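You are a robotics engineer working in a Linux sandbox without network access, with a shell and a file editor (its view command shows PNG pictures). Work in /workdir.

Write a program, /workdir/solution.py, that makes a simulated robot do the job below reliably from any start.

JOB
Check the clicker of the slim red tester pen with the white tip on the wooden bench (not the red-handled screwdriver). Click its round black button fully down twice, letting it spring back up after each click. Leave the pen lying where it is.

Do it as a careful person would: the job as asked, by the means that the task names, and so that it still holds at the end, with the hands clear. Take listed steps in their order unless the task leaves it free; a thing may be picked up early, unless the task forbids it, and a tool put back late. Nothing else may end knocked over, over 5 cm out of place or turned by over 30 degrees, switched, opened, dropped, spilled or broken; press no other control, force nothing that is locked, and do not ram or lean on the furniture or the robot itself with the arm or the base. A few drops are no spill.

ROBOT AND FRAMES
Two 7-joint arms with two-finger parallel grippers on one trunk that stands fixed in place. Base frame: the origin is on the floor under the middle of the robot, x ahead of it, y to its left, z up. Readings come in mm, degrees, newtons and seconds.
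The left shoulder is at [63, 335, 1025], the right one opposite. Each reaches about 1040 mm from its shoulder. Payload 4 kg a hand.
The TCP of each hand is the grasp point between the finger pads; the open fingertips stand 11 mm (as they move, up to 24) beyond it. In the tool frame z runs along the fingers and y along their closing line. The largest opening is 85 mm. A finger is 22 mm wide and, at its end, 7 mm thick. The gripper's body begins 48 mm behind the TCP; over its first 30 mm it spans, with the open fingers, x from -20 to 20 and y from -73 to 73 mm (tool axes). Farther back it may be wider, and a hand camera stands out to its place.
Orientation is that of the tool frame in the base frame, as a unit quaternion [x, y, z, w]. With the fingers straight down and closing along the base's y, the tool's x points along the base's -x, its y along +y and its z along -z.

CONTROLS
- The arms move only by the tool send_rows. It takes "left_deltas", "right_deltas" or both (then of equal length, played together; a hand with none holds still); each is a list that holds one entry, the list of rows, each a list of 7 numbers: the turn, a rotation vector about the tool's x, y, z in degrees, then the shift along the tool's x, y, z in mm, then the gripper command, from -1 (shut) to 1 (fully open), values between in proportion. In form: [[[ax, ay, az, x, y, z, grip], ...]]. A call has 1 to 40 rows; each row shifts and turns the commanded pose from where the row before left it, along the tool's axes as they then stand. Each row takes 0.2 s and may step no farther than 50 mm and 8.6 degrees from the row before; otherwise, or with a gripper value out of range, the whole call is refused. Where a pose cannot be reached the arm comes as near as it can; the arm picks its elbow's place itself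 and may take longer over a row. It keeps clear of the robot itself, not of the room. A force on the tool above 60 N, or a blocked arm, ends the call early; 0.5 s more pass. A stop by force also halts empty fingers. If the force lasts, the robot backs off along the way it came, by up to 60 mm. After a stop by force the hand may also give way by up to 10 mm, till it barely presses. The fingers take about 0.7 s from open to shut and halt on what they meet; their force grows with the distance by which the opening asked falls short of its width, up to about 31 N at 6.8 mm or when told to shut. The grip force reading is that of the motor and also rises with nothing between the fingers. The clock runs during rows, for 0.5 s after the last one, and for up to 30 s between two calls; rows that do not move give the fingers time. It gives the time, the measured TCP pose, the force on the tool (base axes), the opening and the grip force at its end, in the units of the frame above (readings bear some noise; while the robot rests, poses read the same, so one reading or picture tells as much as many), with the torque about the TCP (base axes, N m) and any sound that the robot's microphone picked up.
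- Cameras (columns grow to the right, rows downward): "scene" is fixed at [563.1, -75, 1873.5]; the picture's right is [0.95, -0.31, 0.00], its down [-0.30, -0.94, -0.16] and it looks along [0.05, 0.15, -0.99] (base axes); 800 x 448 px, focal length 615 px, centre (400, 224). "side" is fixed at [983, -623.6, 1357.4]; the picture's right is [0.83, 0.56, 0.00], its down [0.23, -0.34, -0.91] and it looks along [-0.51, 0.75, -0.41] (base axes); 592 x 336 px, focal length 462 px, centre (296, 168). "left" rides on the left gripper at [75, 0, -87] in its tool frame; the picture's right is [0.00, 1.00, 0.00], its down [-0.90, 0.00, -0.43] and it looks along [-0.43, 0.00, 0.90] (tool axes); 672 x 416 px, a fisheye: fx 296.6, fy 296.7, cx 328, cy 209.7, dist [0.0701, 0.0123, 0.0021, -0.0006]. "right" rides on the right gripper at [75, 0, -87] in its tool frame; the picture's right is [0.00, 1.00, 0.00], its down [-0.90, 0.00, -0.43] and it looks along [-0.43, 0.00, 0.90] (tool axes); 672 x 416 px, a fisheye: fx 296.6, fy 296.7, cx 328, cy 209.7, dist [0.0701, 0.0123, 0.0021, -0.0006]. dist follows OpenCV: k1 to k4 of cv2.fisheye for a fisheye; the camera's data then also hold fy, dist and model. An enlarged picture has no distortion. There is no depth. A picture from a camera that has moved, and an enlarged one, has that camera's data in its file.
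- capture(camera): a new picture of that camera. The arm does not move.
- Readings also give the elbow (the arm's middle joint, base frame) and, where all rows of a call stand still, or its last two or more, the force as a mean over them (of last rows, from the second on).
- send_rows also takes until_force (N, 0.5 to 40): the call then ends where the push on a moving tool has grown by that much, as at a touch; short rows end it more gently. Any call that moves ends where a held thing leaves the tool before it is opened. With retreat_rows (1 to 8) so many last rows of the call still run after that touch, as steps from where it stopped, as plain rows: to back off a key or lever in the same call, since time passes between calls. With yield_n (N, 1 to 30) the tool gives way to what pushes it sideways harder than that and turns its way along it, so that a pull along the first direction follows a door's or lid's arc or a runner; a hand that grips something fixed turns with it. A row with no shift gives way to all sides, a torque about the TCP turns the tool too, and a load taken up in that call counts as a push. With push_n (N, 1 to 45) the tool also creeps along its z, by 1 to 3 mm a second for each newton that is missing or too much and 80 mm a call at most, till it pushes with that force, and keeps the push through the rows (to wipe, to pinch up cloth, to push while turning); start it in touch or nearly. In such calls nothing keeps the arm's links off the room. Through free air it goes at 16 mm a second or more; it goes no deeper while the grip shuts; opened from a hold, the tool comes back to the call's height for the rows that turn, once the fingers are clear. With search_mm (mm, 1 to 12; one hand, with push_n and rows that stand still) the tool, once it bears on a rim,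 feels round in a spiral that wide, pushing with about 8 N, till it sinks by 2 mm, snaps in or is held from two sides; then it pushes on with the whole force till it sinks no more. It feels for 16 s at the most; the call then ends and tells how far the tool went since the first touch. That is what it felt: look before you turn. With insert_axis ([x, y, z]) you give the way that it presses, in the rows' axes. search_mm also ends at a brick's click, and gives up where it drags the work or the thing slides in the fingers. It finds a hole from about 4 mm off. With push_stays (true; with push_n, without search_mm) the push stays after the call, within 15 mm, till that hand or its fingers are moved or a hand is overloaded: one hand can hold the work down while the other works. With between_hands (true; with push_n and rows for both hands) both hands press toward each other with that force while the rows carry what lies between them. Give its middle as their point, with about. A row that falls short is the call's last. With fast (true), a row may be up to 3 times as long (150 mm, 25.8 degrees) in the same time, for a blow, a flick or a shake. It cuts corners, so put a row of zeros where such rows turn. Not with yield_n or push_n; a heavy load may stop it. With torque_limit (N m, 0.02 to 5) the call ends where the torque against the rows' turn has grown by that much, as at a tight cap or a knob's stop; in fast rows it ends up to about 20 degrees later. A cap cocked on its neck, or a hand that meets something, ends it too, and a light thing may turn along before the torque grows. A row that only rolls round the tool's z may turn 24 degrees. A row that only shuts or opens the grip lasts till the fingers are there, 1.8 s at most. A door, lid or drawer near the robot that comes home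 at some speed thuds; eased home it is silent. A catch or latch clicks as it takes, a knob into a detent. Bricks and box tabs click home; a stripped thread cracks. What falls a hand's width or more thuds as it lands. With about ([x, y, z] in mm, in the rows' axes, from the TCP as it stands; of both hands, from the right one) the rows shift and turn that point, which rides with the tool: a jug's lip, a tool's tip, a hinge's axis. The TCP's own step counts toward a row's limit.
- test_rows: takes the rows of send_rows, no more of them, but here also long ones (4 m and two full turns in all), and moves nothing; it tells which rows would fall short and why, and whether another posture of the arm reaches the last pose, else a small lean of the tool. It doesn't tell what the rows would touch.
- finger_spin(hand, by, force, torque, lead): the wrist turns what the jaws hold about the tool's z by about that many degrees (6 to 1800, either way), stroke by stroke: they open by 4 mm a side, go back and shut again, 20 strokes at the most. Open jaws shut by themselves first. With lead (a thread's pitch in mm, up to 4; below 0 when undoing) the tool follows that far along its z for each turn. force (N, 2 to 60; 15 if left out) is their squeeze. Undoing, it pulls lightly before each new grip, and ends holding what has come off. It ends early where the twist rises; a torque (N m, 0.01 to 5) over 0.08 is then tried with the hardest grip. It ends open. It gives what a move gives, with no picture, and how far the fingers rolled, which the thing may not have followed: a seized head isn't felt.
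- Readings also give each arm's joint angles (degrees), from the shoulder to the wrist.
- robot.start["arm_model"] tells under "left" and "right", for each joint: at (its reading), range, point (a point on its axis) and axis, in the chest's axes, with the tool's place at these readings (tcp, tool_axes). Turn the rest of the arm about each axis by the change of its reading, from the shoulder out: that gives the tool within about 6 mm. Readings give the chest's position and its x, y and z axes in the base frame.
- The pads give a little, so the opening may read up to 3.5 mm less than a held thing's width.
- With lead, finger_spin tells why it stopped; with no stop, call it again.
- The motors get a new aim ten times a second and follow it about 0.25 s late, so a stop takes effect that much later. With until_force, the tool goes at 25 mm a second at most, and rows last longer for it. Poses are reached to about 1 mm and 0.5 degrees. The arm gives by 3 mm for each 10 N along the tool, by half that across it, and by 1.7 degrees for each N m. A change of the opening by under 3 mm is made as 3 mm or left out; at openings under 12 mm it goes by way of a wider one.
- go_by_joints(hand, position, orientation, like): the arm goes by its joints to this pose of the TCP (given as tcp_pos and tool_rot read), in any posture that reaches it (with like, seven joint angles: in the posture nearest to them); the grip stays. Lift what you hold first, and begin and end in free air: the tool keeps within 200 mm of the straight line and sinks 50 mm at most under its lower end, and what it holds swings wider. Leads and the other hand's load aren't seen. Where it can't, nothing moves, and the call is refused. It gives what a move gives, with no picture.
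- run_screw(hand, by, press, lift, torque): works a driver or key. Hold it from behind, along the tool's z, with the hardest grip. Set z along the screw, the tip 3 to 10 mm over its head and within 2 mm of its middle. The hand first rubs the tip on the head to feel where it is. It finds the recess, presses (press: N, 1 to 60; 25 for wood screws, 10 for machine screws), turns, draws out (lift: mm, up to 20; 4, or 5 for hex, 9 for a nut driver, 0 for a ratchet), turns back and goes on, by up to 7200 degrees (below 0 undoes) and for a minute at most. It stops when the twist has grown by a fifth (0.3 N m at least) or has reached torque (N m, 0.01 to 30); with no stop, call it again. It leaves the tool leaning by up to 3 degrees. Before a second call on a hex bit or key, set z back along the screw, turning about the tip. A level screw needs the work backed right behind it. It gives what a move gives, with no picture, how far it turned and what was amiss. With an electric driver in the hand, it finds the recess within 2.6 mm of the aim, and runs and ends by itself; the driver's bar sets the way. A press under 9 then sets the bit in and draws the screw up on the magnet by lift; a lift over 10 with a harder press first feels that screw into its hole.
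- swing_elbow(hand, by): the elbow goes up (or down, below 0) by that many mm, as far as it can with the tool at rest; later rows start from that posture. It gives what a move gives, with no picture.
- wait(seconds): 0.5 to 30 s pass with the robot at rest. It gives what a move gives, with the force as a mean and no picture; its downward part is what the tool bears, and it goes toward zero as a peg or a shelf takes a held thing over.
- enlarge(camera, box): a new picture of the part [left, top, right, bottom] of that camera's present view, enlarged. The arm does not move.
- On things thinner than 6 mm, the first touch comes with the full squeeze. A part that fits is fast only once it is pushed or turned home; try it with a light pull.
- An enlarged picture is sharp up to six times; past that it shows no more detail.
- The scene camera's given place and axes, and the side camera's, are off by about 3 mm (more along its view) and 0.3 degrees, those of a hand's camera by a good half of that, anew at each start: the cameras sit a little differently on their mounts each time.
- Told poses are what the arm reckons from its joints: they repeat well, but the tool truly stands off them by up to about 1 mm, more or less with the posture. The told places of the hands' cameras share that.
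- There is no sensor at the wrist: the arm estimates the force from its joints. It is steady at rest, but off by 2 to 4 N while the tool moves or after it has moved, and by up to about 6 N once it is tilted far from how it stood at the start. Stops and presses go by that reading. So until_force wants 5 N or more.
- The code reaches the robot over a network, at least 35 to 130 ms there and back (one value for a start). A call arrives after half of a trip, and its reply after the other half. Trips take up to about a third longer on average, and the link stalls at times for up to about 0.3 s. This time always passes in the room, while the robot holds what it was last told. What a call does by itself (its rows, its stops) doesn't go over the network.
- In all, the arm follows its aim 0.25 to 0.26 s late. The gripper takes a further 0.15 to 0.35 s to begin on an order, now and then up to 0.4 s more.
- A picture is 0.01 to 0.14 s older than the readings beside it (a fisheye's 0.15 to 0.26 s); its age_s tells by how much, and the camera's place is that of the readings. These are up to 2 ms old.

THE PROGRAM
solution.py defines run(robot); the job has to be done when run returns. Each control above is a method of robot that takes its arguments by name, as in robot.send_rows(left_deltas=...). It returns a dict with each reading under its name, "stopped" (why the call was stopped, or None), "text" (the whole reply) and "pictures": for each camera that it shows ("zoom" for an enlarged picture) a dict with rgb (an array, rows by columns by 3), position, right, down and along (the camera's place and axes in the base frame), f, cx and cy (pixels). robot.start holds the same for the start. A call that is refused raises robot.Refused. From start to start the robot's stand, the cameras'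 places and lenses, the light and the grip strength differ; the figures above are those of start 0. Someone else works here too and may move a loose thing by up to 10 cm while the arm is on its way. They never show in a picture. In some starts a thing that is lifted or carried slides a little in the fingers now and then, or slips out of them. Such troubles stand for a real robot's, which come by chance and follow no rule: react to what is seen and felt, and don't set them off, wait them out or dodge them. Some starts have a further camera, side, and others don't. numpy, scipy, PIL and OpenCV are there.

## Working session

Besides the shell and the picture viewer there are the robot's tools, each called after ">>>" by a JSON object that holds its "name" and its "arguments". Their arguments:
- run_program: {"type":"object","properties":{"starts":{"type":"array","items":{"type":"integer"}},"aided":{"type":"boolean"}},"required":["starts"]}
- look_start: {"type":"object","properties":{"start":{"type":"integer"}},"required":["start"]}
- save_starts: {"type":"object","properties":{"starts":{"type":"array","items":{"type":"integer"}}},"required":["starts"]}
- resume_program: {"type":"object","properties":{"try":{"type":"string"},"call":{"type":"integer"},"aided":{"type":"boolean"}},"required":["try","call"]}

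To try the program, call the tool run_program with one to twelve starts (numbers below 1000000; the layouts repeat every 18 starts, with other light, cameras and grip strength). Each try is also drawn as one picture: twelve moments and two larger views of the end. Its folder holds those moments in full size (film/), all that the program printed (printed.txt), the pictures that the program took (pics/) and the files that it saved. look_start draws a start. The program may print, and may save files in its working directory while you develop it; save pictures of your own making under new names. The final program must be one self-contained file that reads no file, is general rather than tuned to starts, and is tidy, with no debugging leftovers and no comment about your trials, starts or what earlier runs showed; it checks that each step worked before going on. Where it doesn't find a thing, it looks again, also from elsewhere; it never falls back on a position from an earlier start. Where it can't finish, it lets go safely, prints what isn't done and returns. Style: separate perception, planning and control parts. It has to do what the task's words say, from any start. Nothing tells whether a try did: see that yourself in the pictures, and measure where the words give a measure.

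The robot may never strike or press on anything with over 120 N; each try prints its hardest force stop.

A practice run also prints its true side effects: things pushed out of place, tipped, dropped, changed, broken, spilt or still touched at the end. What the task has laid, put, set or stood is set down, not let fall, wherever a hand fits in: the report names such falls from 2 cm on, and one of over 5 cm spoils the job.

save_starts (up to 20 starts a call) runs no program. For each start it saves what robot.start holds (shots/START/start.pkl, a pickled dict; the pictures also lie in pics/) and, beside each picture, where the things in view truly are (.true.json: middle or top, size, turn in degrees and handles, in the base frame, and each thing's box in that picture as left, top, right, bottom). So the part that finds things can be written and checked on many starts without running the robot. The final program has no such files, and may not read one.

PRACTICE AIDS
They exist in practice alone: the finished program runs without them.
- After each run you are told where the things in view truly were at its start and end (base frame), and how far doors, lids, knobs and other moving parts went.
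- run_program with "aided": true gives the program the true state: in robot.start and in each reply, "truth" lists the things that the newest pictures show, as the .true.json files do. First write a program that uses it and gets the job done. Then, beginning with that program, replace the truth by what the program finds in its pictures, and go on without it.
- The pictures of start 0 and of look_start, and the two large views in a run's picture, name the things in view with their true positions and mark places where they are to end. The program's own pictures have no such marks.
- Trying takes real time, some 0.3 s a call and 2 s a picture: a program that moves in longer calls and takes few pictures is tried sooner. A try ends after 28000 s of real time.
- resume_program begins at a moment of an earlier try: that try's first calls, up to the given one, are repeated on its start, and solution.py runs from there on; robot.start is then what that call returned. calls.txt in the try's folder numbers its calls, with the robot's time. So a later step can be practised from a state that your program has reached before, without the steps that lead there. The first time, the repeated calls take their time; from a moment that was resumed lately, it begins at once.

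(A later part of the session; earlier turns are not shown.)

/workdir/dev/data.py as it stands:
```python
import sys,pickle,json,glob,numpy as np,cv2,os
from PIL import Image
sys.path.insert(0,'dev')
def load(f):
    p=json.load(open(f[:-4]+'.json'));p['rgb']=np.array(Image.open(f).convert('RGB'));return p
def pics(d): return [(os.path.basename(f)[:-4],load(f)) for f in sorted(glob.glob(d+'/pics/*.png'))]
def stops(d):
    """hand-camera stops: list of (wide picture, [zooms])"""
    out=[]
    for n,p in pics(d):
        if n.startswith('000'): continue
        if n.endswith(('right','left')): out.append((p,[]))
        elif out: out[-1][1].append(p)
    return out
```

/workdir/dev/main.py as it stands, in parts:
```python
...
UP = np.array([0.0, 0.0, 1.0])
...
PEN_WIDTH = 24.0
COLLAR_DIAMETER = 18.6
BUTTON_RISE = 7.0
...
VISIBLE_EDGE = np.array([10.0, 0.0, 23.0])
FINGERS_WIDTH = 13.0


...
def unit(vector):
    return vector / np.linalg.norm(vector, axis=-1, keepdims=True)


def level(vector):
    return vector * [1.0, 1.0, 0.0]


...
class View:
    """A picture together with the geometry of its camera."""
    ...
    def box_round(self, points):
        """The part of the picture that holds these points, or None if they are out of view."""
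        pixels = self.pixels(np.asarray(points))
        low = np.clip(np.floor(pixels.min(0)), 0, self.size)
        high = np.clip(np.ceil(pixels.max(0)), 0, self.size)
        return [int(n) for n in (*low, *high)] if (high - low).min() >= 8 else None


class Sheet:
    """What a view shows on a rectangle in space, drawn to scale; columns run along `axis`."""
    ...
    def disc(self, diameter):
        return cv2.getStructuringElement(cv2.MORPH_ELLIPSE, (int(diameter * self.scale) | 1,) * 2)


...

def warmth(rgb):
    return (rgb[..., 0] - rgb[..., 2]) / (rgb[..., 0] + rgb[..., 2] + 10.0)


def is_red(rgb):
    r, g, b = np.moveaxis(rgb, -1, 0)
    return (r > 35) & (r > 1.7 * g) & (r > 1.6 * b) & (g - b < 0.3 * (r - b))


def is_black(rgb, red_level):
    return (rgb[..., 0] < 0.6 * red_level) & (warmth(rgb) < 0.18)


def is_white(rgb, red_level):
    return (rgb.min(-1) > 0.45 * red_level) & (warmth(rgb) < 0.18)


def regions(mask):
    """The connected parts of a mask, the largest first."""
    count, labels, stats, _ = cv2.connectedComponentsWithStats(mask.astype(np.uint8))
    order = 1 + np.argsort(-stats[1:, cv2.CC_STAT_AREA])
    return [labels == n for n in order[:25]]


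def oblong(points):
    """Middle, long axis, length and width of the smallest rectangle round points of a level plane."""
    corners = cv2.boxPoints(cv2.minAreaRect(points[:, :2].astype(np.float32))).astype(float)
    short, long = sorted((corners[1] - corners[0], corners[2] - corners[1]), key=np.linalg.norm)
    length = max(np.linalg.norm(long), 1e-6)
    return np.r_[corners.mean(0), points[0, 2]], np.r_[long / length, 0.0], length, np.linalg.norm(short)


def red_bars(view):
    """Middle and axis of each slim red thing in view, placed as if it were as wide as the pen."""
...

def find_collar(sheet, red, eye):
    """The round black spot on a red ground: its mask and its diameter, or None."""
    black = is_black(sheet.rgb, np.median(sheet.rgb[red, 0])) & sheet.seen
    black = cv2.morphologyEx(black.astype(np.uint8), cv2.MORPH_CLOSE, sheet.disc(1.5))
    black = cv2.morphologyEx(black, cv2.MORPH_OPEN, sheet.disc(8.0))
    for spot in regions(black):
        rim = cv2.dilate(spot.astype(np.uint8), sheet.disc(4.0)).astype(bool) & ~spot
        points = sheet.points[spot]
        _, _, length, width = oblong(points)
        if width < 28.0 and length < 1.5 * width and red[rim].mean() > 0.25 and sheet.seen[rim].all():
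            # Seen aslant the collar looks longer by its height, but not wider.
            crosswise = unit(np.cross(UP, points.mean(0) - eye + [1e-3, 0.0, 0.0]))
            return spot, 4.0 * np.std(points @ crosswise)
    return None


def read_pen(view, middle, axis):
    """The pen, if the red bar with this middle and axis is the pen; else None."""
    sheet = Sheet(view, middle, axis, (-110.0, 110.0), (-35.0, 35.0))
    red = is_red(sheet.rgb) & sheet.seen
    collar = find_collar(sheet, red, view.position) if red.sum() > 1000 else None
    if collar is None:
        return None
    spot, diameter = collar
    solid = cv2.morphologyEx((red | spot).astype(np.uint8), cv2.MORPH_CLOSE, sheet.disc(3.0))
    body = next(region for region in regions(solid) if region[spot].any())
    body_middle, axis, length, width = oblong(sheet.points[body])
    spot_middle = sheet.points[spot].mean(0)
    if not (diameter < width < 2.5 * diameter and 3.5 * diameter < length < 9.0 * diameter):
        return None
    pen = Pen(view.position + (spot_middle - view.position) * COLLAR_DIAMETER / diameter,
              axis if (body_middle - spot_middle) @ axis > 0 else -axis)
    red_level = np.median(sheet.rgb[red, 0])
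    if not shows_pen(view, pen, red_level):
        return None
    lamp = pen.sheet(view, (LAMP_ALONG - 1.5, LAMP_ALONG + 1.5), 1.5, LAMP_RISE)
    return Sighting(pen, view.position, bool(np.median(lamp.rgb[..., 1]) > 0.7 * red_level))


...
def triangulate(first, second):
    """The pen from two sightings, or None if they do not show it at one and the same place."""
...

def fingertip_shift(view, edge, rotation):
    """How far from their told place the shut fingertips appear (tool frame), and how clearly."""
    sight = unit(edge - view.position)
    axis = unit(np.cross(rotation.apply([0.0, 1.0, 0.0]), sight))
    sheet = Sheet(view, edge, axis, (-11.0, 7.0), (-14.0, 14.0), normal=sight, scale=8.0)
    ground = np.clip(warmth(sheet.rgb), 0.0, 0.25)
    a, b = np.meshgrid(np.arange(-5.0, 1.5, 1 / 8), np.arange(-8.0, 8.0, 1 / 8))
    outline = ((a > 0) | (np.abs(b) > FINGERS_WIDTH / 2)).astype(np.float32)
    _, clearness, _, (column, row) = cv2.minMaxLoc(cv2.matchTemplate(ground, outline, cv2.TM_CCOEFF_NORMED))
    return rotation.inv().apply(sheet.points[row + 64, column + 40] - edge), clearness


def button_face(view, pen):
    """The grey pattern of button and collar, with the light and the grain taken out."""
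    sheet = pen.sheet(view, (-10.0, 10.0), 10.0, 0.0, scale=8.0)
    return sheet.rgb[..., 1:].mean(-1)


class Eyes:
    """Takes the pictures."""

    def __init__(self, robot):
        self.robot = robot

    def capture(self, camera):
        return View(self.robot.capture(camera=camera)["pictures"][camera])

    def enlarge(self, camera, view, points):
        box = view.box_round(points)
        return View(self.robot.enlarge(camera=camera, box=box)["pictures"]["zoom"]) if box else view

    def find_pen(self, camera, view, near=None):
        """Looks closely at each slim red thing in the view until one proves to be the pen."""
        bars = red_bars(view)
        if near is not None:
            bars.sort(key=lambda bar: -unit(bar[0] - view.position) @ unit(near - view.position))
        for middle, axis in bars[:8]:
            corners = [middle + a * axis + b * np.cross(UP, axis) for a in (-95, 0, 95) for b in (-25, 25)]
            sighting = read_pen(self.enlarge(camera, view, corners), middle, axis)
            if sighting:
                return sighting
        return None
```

View /workdir/dev/z.png

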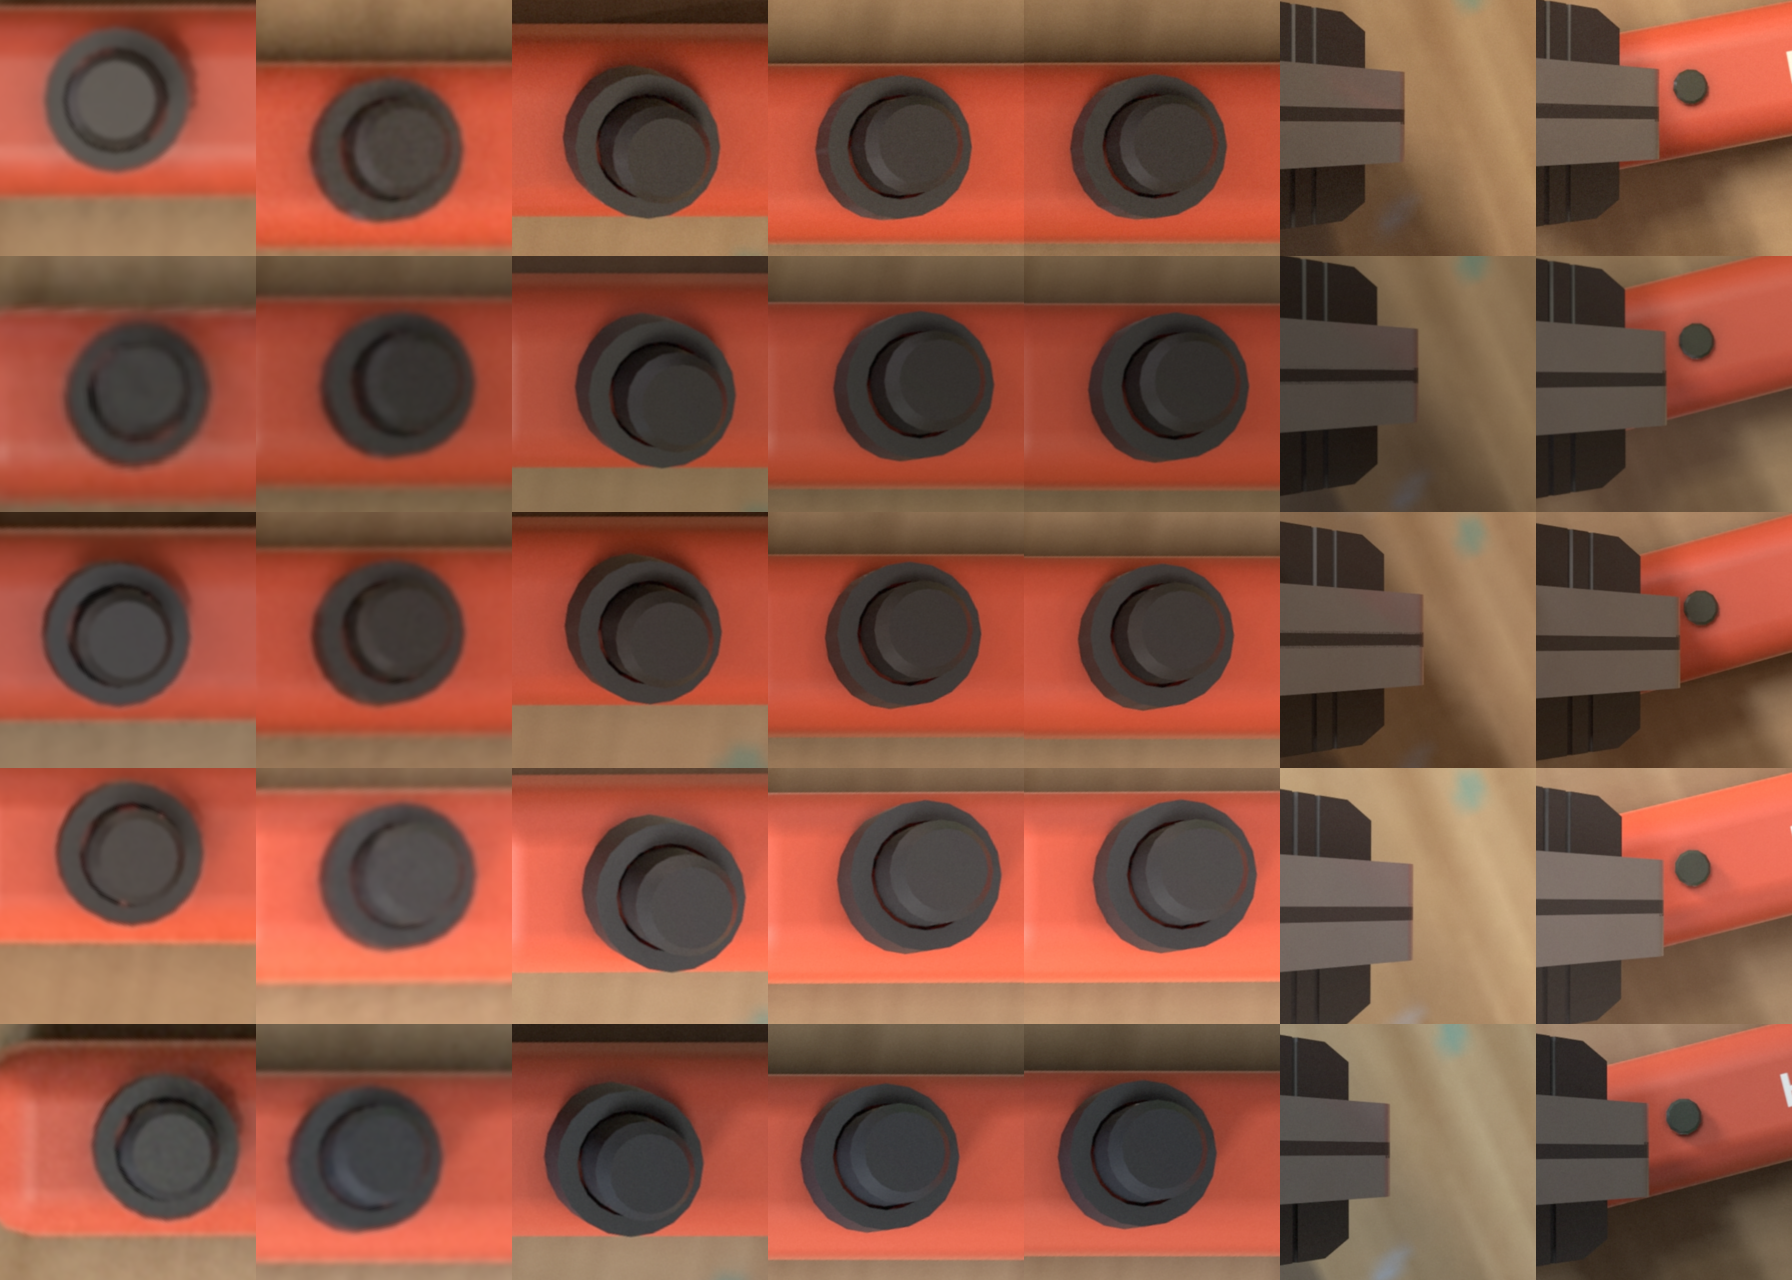

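```bash
cd /workdir; python3 - <<'EOF'
s=open('dev/main.py').read()
def between(s,a,b,new):
    i=s.index(a);j=s.index(b,i);return s[:i]+new+s[j:]
s=s.replace("COLLAR_DIAMETER = 18.6","COLLAR_DIAMETER = 18.0")
s=between(s,"def warmth(","def is_red","")
s=between(s,"def is_black(","def regions",'''def is_black(rgb, red_level):
    return (rgb[..., 0] < 0.6 * red_level) & (rgb[..., 0] < 2.0 * rgb[..., 1])


def is_white(rgb, red_level):
    return (rgb.min(-1) > 0.4 * red_level) & (rgb[..., 0] < 1.45 * rgb[..., 2])


''')
s=between(s,"def find_collar(","def read_pen",'''def find_collar(sheet, red, eye):
    """The round black spot in line with the red barrel: its mask and its diameter, or None."""
    middle, axis, _, width = oblong(sheet.points[regions(red)[0]])
    in_line = np.abs((sheet.points - middle) @ np.cross(UP, axis)) < width / 2 + 1.0
    black = (is_black(sheet.rgb, np.median(sheet.rgb[red, 0])) & in_line & sheet.seen).astype(np.uint8)
    outlines, _ = cv2.findContours(black, cv2.RETR_EXTERNAL, cv2.CHAIN_APPROX_SIMPLE)
    cv2.drawContours(black, outlines, -1, 1, cv2.FILLED)
    for spot in regions(cv2.morphologyEx(black, cv2.MORPH_OPEN, sheet.disc(8.0))):
        rim = cv2.dilate(spot.astype(np.uint8), sheet.disc(4.0)).astype(bool) & ~spot
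        points = sheet.points[spot]
        _, _, length, width = oblong(points)
        if width < 28.0 and length < 1.5 * width and red[rim].mean() > 0.4 and sheet.seen[rim].all():
            # Seen aslant the collar looks longer by its height, but not wider.
            crosswise = unit(np.cross(UP, points.mean(0) - eye + [1e-3, 0.0, 0.0]))
            return spot, 4.0 * np.std(points @ crosswise)
    return None


''')
s=between(s,"def fingertip_shift(","def button_face",'''def fingertip_shift(view, edge, rotation):
    """How far from their told place the shut fingertips appear (tool frame); None if unclear."""
    sight = unit(edge - view.position)
    axis = unit(np.cross(rotation.apply([0.0, 1.0, 0.0]), sight))
    sheet = Sheet(view, edge, axis, (-8.0, 6.0), (-10.0, 10.0), normal=sight, scale=10.0)
    # Crosswise: the dark gap between the two lighter pads.
    pads = sheet.rgb[:, :20].mean(1)
    light = np.convolve(pads.mean(-1), np.ones(15) / 15, "same")
    rows = np.arange(50, 151)
    gap = np.minimum(light[rows - 25], light[rows + 25]) / (light[rows] + 1.0)
    row = rows[gap.argmax()]
    # Lengthwise: where the pads' colour ends.
    change = np.median(np.linalg.norm(sheet.rgb - pads[:, None], axis=-1)[row - 50:row + 50], axis=0)
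    if gap.max() < 1.2 or change.max() < 25.0:
        return None
    column = np.argmax(change > min(0.5 * change.max(), 35.0))
    return rotation.inv().apply(sheet.points[row, column] - edge)


''')
s=s.replace("FINGERS_WIDTH = 13.0\n","")
open('dev/main.py','w').write(s)
EOF
cat > dev/t3.py <<'EOF'
from data import *
from main import *
np.set_printoptions(suppress=True,precision=1,linewidth=200)
E=[]
for i in range(1,13):
    d=f'runs/009_start{i}';log=pickle.load(open(d+'/log.pkl','rb'));st=stops(d);B=log[0]['B'];P=pics(d)
    def best(wide,zooms):
        o=[]
        for b in red_bars(View(wide)):
            for z in zooms:
                g=read_pen(View(z),*b)
                if g: o.append(g);break
        assert len(o)<2
        return o[0] if o else None
    line=f'{i} '
    for cam in('scene','side'):
        w=dict(P)['000_'+cam];g=best(w,[p for n,p in P if 'zoom' in n and p['position']==w['position']])
        line+=f"{cam} {g and g.pen.button-B} "
    G=[best(w,z[:1]) for w,z in st]
    line+=' '.join(f"{l['name']} {g and g.pen.button-B}" for l,g in zip(log,G) if l['name'] in 'SAB')
    print(line)
    F=[]
    for k in (0,2,3):
        Rm=Rotation.from_quat(log[k]['q']);e=log[k]['p']+Rm.apply(VISIBLE_EDGE)
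        F.append(fingertip_shift(View(st[k][1][-2 if k==2 else -1]),e,Rm))
    t=[triangulate(G[1],G[k]) for k in(2,4)]
    f=np.median([x for x in F if x is not None],0)
    h=unit(level(B-[63,-330,0]));M=np.array([h,np.cross(UP,h),UP])
    c=[M@(x.button-B-Rm.apply(f)) for x in t if x];E+=c
    print('    fingers',*F,' stereo',*[x and M@(x.button-B) for x in t],' corrected',*c)
print(np.mean(E,0),np.std(E,0))
EOF
python3 dev/t3.py
```

```text
1 scene [ -2.2   2.3 -30. ] side None S [ 2.   2.1 -0.8] A [1.  0.6 2.2] B [ 1.8  2.1 -0.4]
    fingers [ 1.8 -1.6  1.1] [ 1.6 -1.8  1. ] [ 2.  -1.5  1.2]  stereo [ 2.6  1.4 -0.8] [ 3.6  2.  -2.2]  corrected [ 0.5 -0.2 -1. ] [ 1.5  0.4 -2.4]
2 scene [ 0.9 -3.8  1.1] side None S [ 0.7  3.3 -5.4] A [-0.7  2.6 -1.6] B [-0.1  2.3 -2.8]
    fingers [-0.5 -2.  -0.3] [-0.3 -1.7 -0.2] [-0.6 -2.1 -0.4]  stereo [-0.4  2.1 -0.2] [-0.8  2.2 -1.2]  corrected [ 0.2  0.1 -0.1] [-0.2  0.2 -1.2]
3 scene [  5.4  -1.1 -21. ] side None S [ 2.5 -1.2  1. ] A [ 1.  -1.8  5.6] B [ 1.6 -1.5  5.2]
    fingers [0.3 1.7 0.2] [0.4 2.2 0.3] [-0.2  1.3 -0.1]  stereo [ 0.6 -2.   5.8] [ 0.9 -1.7  5.2]  corrected [ 0.3 -0.3  5.8] [ 0.6 -0.   5.1]
4 scene [  3.4   3.3 -17.4] side None S [ 1.  -2.5 -6.1] A [-0.2 -2.7 -3. ] B [ 0.3 -2.8 -3.5]
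    fingers [-0.8  1.6 -0.5] [-0.8  1.5 -0.5] [-0.6  1.3 -0.4]  stereo [-1.2 -2.7 -2.2] [-0.5 -2.1 -4.2]  corrected [-0.3 -1.2 -2.1] [ 0.4 -0.6 -4.2]
5 scene [-1.7  2.6 -1.9] side None S [ 3.2 -0.5 -4. ] A [ 1.2 -1.1 -0.4] B [ 1.9 -0.3 -1.8]
    fingers [0.7 0.5 0.4] [0.8 0.8 0.5] [0.8 0.7 0.5]  stereo [ 1.4 -1.1 -1.4] [ 1.8 -0.8 -2. ]  corrected [ 0.5 -0.4 -1.4] [ 0.9 -0.1 -2. ]
6 scene [  5.    0.6 -23.8] side None S [ 1.8  1.1 -1. ] A [0.5 0.5 2.9] B [2.  1.5 1.5]
    fingers [ 0.3 -0.8  0.2] [ 1.1 -1.1  0.7] [ 0.2 -0.6  0.1]  stereo [1.8 0.7 2.8] [1.4 1.  0.8]  corrected [ 1.4 -0.1  2.8] [1.  0.2 0.7]
7 scene [-7.1  1.5  1.3] side [-25.7  40.  -41.4] S [-1.2 -1.2 -0.2] A [-1.1 -0.7  0.4] B [-0.8 -0.9 -0.1]
    fingers [-1.   1.3 -0.6] [-0.8  1.5 -0.5] [-1.   1.6 -0.6]  stereo [-1.5 -0.5  1. ] [-0.9 -0.2  0.2]  corrected [-0.3  1.   1.1] [0.3 1.3 0.3]
8 scene [  0.9  -1.9 -18.8] side [-67.6  45.9 -73.1] S [ 2.   0.9 -0.4] A [ 0.6 -0.7  4.7] B [1.6 0.4 1.7]
    fingers [0.9 0.9 0.5] [1.  1.2 0.6] [0.9 1.  0.5]  stereo [ 1.  -0.3  3. ] [ 1.3 -0.1  2.4]  corrected [0.  0.7 2.9] [0.3 0.9 2.3]
9 scene [4.2 1.4 4.5] side [ -6.8  42.5 -36.9] S [-3.1 -1.   2. ] A [-3.2 -2.4  4.4] B [-2.6 -1.2  2.2]
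    fingers [-2.1 -0.3 -1.2] [-2.1 -0.5 -1.2] [-1.7 -0.2 -1. ]  stereo [-2.8 -0.2  1.9] [-2.8 -0.3  2.2]  corrected [-0.4 -0.5  2.1] [-0.4 -0.6  2.4]
10 scene [ -5.8   2.3 -16.9] side None S [ 2.4 -1.6 -2.2] A [ 0.5 -2.   0.2] B [ 0.8 -1.7  0.8]
    fingers [ 0.   1.1 -0. ] [ 0.   0.9 -0. ] [-0.2  0.5 -0.1]  stereo [ 0.4 -1.9  0.4] [ 0.6 -1.4 -1.6]  corrected [ 0.4 -1.   0.4] [ 0.6 -0.5 -1.6]
11 scene [  4.9   0.4 -21.3] side None S [-1.2  1.8  0.6] A [-2.2  0.5  4.1] B [-1.5  1.   3. ]
    fingers [-0.2 -1.6 -0.1] [-0.2 -0.9 -0.1] [-0.3 -1.4 -0.2]  stereo [-1.4  1.5  3.8] [-0.8  2.2  1.8]  corrected [-1.2  0.1  3.9] [-0.6  0.8  1.8]
12 scene [ 0.  -0.4 -5.6] side None S [ 3.4  0.3 -6.3] A [ 1.8  0.6 -2.9] B [ 3.   0.6 -3.8]
    fingers [ 1.8 -0.5  1.1] [ 1.6 -0.1  1. ] [1.6 0.4 1. ]  stereo [ 1.8 -0.4 -1.2] [ 1.7 -0.4 -1.6]  corrected [-0.1 -0.6 -1.3] [-0.2 -0.5 -1.7]
[ 0.2 -0.   0.5] [0.6 0.6 2.5]
```

```bash
cd /workdir; python3 - <<'EOF'
s=open('dev/main.py').read()
i=s.index("def button_face(")
s=s[:i]+'''def button_face(view, pen):
    """The pattern of light and shade inside the collar; seen aslant, it shows the button's height."""
    axis = unit(level(pen.collar - view.position))
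    return Sheet(view, pen.collar, axis, (-7.0, 6.0), (-6.0, 6.0), scale=8.0).rgb[..., 1:].mean(-1)


def likeness(face, other):
    return float(cv2.matchTemplate(other, face[4:-4, 4:-4], cv2.TM_CCOEFF_NORMED).max())


class Eyes:
    """Takes the pictures and reads them."""

    def __init__(self, robot):
        self.robot = robot

    def capture(self, camera):
        return View(self.robot.capture(camera=camera)["pictures"][camera])

    def enlarge(self, camera, view, points):
        box = view.box_round(points)
        return View(self.robot.enlarge(camera=camera, box=box)["pictures"]["zoom"]) if box else view

    def find_pen(self, camera, view, near=None):
        """Looks closely at each slim red thing in the view until one proves to be the pen."""
        bars = red_bars(view)
        if near is not None:
            bars.sort(key=lambda bar: -unit(bar[0] - view.position) @ unit(near - view.position))
        for middle, axis in bars[:8]:
            corners = [middle + a * axis + b * np.cross(UP, axis) for a in (-95, 0, 95) for b in (-25, 25)]
            sighting = read_pen(self.enlarge(camera, view, corners), middle, axis)
            if sighting:
                return sighting
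        return None

    def read_button(self, camera, view, pen):
        corners = [pen.collar + [a, b, 0] for a in (-18, 18) for b in (-18, 18)]
        return button_face(self.enlarge(camera, view, corners), pen)

    def read_fingertips(self, camera, view, position, rotation):
        edge = position + rotation.apply(VISIBLE_EDGE)
        corners = [edge + rotation.apply([a, b, 0]) for a in (-16, 16) for b in (-22, 22)]
        return fingertip_shift(self.enlarge(camera, view, corners), edge, rotation)
'''
open('dev/main.py','w').write(s)
EOF
cat > dev/t4.py <<'EOF'
from data import *
from main import *
rows=[]
for i in range(1,13):
    d=f'runs/009_start{i}';st=stops(d)
    def best(wide,zooms):
        for b in red_bars(View(wide)):
            g=read_pen(View(zooms[0]),*b)
            if g: return g
    G=[best(*s) for s in st]
    pens=[triangulate(G[1],G[k]) for k in(2,4)]
    V=[View(st[k][1][-1]) for k in(2,4)]
    F=[button_face(v,p) for v,p in zip(V,pens)]
    # synthetic stuck button: its top pasted 4 mm lower
    v,p=V[1],pens[1];ax=unit(level(p.collar-v.position));t=np.linalg.norm(level(p.collar-v.position))/(v.position-p.collar)[2]
    sh=Sheet(v,p.collar,ax,(-7.,6.),(-6.,6.),scale=8.);top=Sheet(v,p.collar+4*UP,ax,(-7.,6.),(-6.,6.),scale=8.).rgb[...,1:].mean(-1)
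    r=lambda z:np.linalg.norm(sh.points-(p.collar+z*t*ax),axis=-1)
    neg=F[1].copy();ring=np.median(F[1][(r(2)>7)&(r(2)<8.5)&(r(6)>7)])
    neg[(r(6)<6.3)&(r(2)>6.5)]=ring;neg[(r(2)<6.5)&(r(2)>6)]=np.percentile(F[1],2);m=r(2.3)<6;neg[m]=top[m]
    print(i,round(likeness(*F),2),'synthetic stuck',round(likeness(F[0],neg),2))
    rows.append(np.vstack([cv2.normalize(x,None,0,255,cv2.NORM_MINMAX) for x in F+[neg]]))
Image.fromarray(np.hstack(rows).astype(np.uint8)).save('dev/z.png')
EOF
python3 dev/t4.py
```

```text
1 0.99 synthetic stuck 0.74
2 0.88 synthetic stuck 0.54
3 0.99 synthetic stuck 0.71
4 0.99 synthetic stuck 0.67
5 0.98 synthetic stuck 0.64
6 0.64 synthetic stuck 0.46
7 0.97 synthetic stuck 0.59
8 0.99 synthetic stuck 0.76
9 0.98 synthetic stuck 0.67
10 0.97 synthetic stuck 0.5
11 0.91 synthetic stuck 0.48
12 0.99 synthetic stuck 0.7
```

View /workdir/dev/z.png

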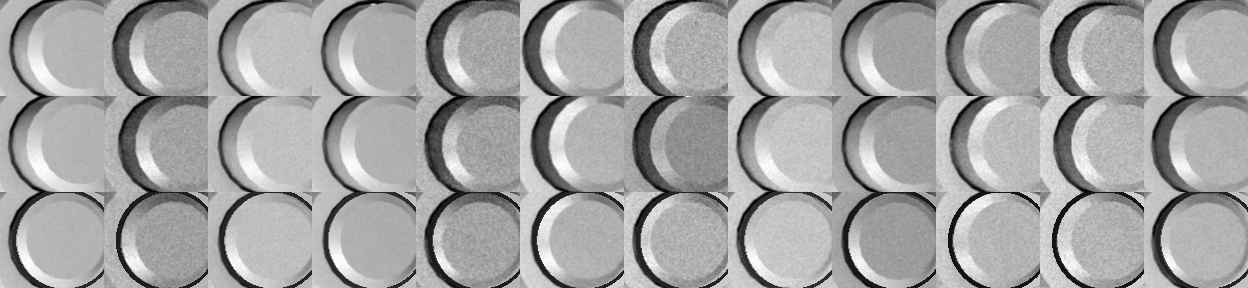

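```bash
cd /workdir && ls && ls dev && cat dev/main.py
```

```text
dev
pics
runs
shots
solution.py
start0
collect.py
data.py
geo.py
main.py
mount.py
scene0.png
scene1.png
side0.png
side1.png
stats.py
t1.py
t2.py
t3.py
t4.py
z.png
"""Click the round black button of the red tester pen twice and leave the pen where it lies.

The pen is found by its red body, black button and white tip. One hand leans its shut fingers
over it, measures the button from two places with its own camera, and pushes it straight down
with the fingers' lower edge until it sinks no farther. Lengths are in mm, in the base frame.
"""
from dataclasses import dataclass, replace

import cv2
import numpy as np
from scipy.spatial.transform import Rotation

CLICKS = 2
UP = np.array([0.0, 0.0, 1.0])

# The pen's shape. Places along it and heights count from the middle of the button's collar.
PEN_WIDTH = 24.0
COLLAR_DIAMETER = 18.0
BUTTON_RISE = 7.0
BUTTON_TRAVEL = 4.0
LAMP_ALONG, LAMP_RISE = 25.0, -1.0
BARREL_ALONG, BARREL_RISE = (32.0, 92.0), -2.0
TIP_ALONG, TIP_RISE = (106.0, 126.0), -10.0

# The shut fingers in the tool frame: the edge that presses and the edge that the camera sees.
PRESSING_EDGE = np.array([-11.0, 0.0, 24.0])
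VISIBLE_EDGE = np.array([10.0, 0.0, 23.0])


class Setback(Exception):
    """A step did not work out."""


def unit(vector):
    return vector / np.linalg.norm(vector, axis=-1, keepdims=True)


def level(vector):
    return vector * [1.0, 1.0, 0.0]


# ------------------------------------------------------------------------------- perception

class View:
    """A picture together with the geometry of its camera."""

    def __init__(self, picture):
        self.rgb = cv2.GaussianBlur(np.asarray(picture["rgb"], np.float32), (0, 0), 0.8)
        self.size = np.array(self.rgb.shape[1::-1])
        self.position = np.array(picture["position"], float)
        self.axes = np.array([picture["right"], picture["down"], picture["along"]], float)
        self.focal = np.array([picture["f"], picture.get("fy", picture["f"])], float)
        self.centre = np.array([picture["cx"], picture["cy"]], float) - 0.5
        self.fisheye = np.array(picture["dist"], float) if picture.get("model") == "fisheye" else None

    def pixels(self, points):
        local = (points - self.position) @ self.axes.T
        flat = local[..., :2] / np.maximum(local[..., 2:], 1e-3)
        if self.fisheye is not None:
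            flat = cv2.fisheye.distortPoints(flat.reshape(-1, 1, 2), np.eye(3), self.fisheye).reshape(flat.shape)
        return flat * self.focal + self.centre

    def rays(self, pixels):
        flat = (pixels - self.centre) / self.focal
        if self.fisheye is not None:
            flat = cv2.fisheye.undistortPoints(flat.reshape(-1, 1, 2), np.eye(3), self.fisheye).reshape(-1, 2)
        return unit(np.c_[flat, np.ones(len(flat))] @ self.axes)

    def box_round(self, points):
        """The part of the picture that holds these points, or None if they are out of view."""
        pixels = self.pixels(np.asarray(points))
        low = np.clip(np.floor(pixels.min(0)), 0, self.size)
        high = np.clip(np.ceil(pixels.max(0)), 0, self.size)
        return [int(n) for n in (*low, *high)] if (high - low).min() >= 8 else None


class Sheet:
    """What a view shows on a rectangle in space, drawn to scale; columns run along `axis`."""

    def __init__(self, view, origin, axis, along, across, normal=UP, scale=4.0):
        a, b = np.meshgrid(np.arange(*along, 1 / scale), np.arange(*across, 1 / scale))
        self.scale = scale
        self.points = origin + a[..., None] * axis + b[..., None] * np.cross(normal, axis)
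        pixels = view.pixels(self.points).astype(np.float32)
        self.seen = ((pixels >= 0) & (pixels <= view.size - 1)).all(-1)
        self.rgb = cv2.remap(view.rgb, pixels, None, cv2.INTER_LINEAR)

    def disc(self, diameter):
        return cv2.getStructuringElement(cv2.MORPH_ELLIPSE, (int(diameter * self.scale) | 1,) * 2)


@dataclass
class Pen:
    """Where the pen lies: the middle of its button's collar, and the way to its tip."""
    collar: np.ndarray
    axis: np.ndarray

    @property
    def button(self):
        return self.collar + BUTTON_RISE * UP

    def sheet(self, view, along, half_width, rise, scale=4.0):
        return Sheet(view, self.collar + rise * UP, self.axis, along, (-half_width, half_width), scale=scale)


@dataclass
class Sighting:
    """The pen as one picture shows it; its distance is judged from the size of the collar."""
    pen: Pen
    eye: np.ndarray
    lamp_lit: bool


def is_red(rgb):
    r, g, b = np.moveaxis(rgb, -1, 0)
    return (r > 35) & (r > 1.7 * g) & (r > 1.6 * b) & (g - b < 0.3 * (r - b))


def is_black(rgb, red_level):
    return (rgb[..., 0] < 0.6 * red_level) & (rgb[..., 0] < 2.0 * rgb[..., 1])


def is_white(rgb, red_level):
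    return (rgb.min(-1) > 0.4 * red_level) & (rgb[..., 0] < 1.45 * rgb[..., 2])


def regions(mask):
    """The connected parts of a mask, the largest first."""
    count, labels, stats, _ = cv2.connectedComponentsWithStats(mask.astype(np.uint8))
    order = 1 + np.argsort(-stats[1:, cv2.CC_STAT_AREA])
    return [labels == n for n in order[:25]]


def oblong(points):
    """Middle, long axis, length and width of the smallest rectangle round points of a level plane."""
    corners = cv2.boxPoints(cv2.minAreaRect(points[:, :2].astype(np.float32))).astype(float)
    short, long = sorted((corners[1] - corners[0], corners[2] - corners[1]), key=np.linalg.norm)
    length = max(np.linalg.norm(long), 1e-6)
    return np.r_[corners.mean(0), points[0, 2]], np.r_[long / length, 0.0], length, np.linalg.norm(short)


def red_bars(view):
    """Middle and axis of each slim red thing in view, placed as if it were as wide as the pen."""
    bars = []
    mask = cv2.morphologyEx(is_red(view.rgb).astype(np.uint8), cv2.MORPH_CLOSE, np.ones((3, 3)))
    for region in regions(mask):
        if region.sum() < 60:
            break
        rays = view.rays(np.argwhere(region)[:, ::-1].astype(float))
        if rays[:, 2].max() > -0.3:
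            continue
        middle, axis, length, width = oblong(1000.0 * rays / -rays[:, 2:])
        if 1.8 * width < length < 8.0 * width:
            bars.append((view.position + middle * PEN_WIDTH / width, axis))
    return bars


def find_collar(sheet, red, eye):
    """The round black spot in line with the red barrel: its mask and its diameter, or None."""
    middle, axis, _, width = oblong(sheet.points[regions(red)[0]])
    in_line = np.abs((sheet.points - middle) @ np.cross(UP, axis)) < width / 2 + 1.0
    black = (is_black(sheet.rgb, np.median(sheet.rgb[red, 0])) & in_line & sheet.seen).astype(np.uint8)
    outlines, _ = cv2.findContours(black, cv2.RETR_EXTERNAL, cv2.CHAIN_APPROX_SIMPLE)
    cv2.drawContours(black, outlines, -1, 1, cv2.FILLED)
    for spot in regions(cv2.morphologyEx(black, cv2.MORPH_OPEN, sheet.disc(8.0))):
        rim = cv2.dilate(spot.astype(np.uint8), sheet.disc(4.0)).astype(bool) & ~spot
        points = sheet.points[spot]
        _, _, length, width = oblong(points)
        if width < 28.0 and length < 1.5 * width and red[rim].mean() > 0.4 and sheet.seen[rim].all():
            # Seen aslant the collar looks longer by its height, but not wider.
            crosswise = unit(np.cross(UP, points.mean(0) - eye + [1e-3, 0.0, 0.0]))
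            return spot, 4.0 * np.std(points @ crosswise)
    return None


def read_pen(view, middle, axis):
    """The pen, if the red bar with this middle and axis is the pen; else None."""
    sheet = Sheet(view, middle, axis, (-110.0, 110.0), (-35.0, 35.0))
    red = is_red(sheet.rgb) & sheet.seen
    collar = find_collar(sheet, red, view.position) if red.sum() > 1000 else None
    if collar is None:
        return None
    spot, diameter = collar
    solid = cv2.morphologyEx((red | spot).astype(np.uint8), cv2.MORPH_CLOSE, sheet.disc(3.0))
    body = next(region for region in regions(solid) if region[spot].any())
    body_middle, axis, length, width = oblong(sheet.points[body])
    spot_middle = sheet.points[spot].mean(0)
    if not (diameter < width < 2.5 * diameter and 3.5 * diameter < length < 9.0 * diameter):
        return None
    pen = Pen(view.position + (spot_middle - view.position) * COLLAR_DIAMETER / diameter,
              axis if (body_middle - spot_middle) @ axis > 0 else -axis)
    red_level = np.median(sheet.rgb[red, 0])
    if not shows_pen(view, pen, red_level):
        return None
    lamp = pen.sheet(view, (LAMP_ALONG - 1.5, LAMP_ALONG + 1.5), 1.5, LAMP_RISE)
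    return Sighting(pen, view.position, bool(np.median(lamp.rgb[..., 1]) > 0.7 * red_level))


def shows_pen(view, pen, red_level):
    """Whether barrel and white tip are where this pen has them, as far as they are in view."""
    barrel = pen.sheet(view, BARREL_ALONG, 9.0, BARREL_RISE)
    tip = pen.sheet(view, TIP_ALONG, 7.0, TIP_RISE)
    bare = barrel.seen & ~is_black(barrel.rgb, red_level)
    if is_red(barrel.rgb[bare]).sum() < 0.65 * bare.sum():
        return False
    hidden = ~tip.seen | is_black(tip.rgb, red_level)
    return hidden.mean() > 0.3 or is_white(tip.rgb, red_level).mean() > 0.15


def triangulate(first, second):
    """The pen from two sightings, or None if they do not show it at one and the same place."""
    rays = [unit(s.pen.collar - s.eye) for s in (first, second)]
    (s, t), *_ = np.linalg.lstsq(np.c_[rays[0], -rays[1]], second.eye - first.eye, rcond=None)
    a, b = first.eye + s * rays[0], second.eye + t * rays[1]
    size_error = np.linalg.norm(b - second.pen.collar) / abs(t)
    if np.linalg.norm(a - b) > 2.0 or size_error > 0.06:
        return None
    return replace(second.pen, collar=b)


def fingertip_shift(view, edge, rotation):
    """How far from their told place the shut fingertips appear (tool frame); None if unclear."""
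    sight = unit(edge - view.position)
    axis = unit(np.cross(rotation.apply([0.0, 1.0, 0.0]), sight))
    sheet = Sheet(view, edge, axis, (-8.0, 6.0), (-10.0, 10.0), normal=sight, scale=10.0)
    # Crosswise: the dark gap between the two lighter pads.
    pads = sheet.rgb[:, :20].mean(1)
    light = np.convolve(pads.mean(-1), np.ones(15) / 15, "same")
    rows = np.arange(50, 151)
    gap = np.minimum(light[rows - 25], light[rows + 25]) / (light[rows] + 1.0)
    row = rows[gap.argmax()]
    # Lengthwise: where the pads' colour ends.
    change = np.median(np.linalg.norm(sheet.rgb - pads[:, None], axis=-1)[row - 50:row + 50], axis=0)
    if gap.max() < 1.2 or change.max() < 25.0:
        return None
    column = np.argmax(change > min(0.5 * change.max(), 35.0))
    return rotation.inv().apply(sheet.points[row, column] - edge)


def button_face(view, pen):
    """The pattern of light and shade inside the collar; seen aslant, it shows the button's height."""
    axis = unit(level(pen.collar - view.position))
    return Sheet(view, pen.collar, axis, (-7.0, 6.0), (-6.0, 6.0), scale=8.0).rgb[..., 1:].mean(-1)


def likeness(face, other):
    return float(cv2.matchTemplate(other, face[4:-4, 4:-4], cv2.TM_CCOEFF_NORMED).max())


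class Eyes:
    """Takes the pictures and reads them."""

    def __init__(self, robot):
        self.robot = robot

    def capture(self, camera):
        return View(self.robot.capture(camera=camera)["pictures"][camera])

    def enlarge(self, camera, view, points):
        box = view.box_round(points)
        return View(self.robot.enlarge(camera=camera, box=box)["pictures"]["zoom"]) if box else view

    def find_pen(self, camera, view, near=None):
        """Looks closely at each slim red thing in the view until one proves to be the pen."""
        bars = red_bars(view)
        if near is not None:
            bars.sort(key=lambda bar: -unit(bar[0] - view.position) @ unit(near - view.position))
        for middle, axis in bars[:8]:
            corners = [middle + a * axis + b * np.cross(UP, axis) for a in (-95, 0, 95) for b in (-25, 25)]
            sighting = read_pen(self.enlarge(camera, view, corners), middle, axis)
            if sighting:
                return sighting
        return None

    def read_button(self, camera, view, pen):
        corners = [pen.collar + [a, b, 0] for a in (-18, 18) for b in (-18, 18)]
        return button_face(self.enlarge(camera, view, corners), pen)

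    def read_fingertips(self, camera, view, position, rotation):
        edge = position + rotation.apply(VISIBLE_EDGE)
        corners = [edge + rotation.apply([a, b, 0]) for a in (-16, 16) for b in (-22, 22)]
        return fingertip_shift(self.enlarge(camera, view, corners), edge, rotation)
```

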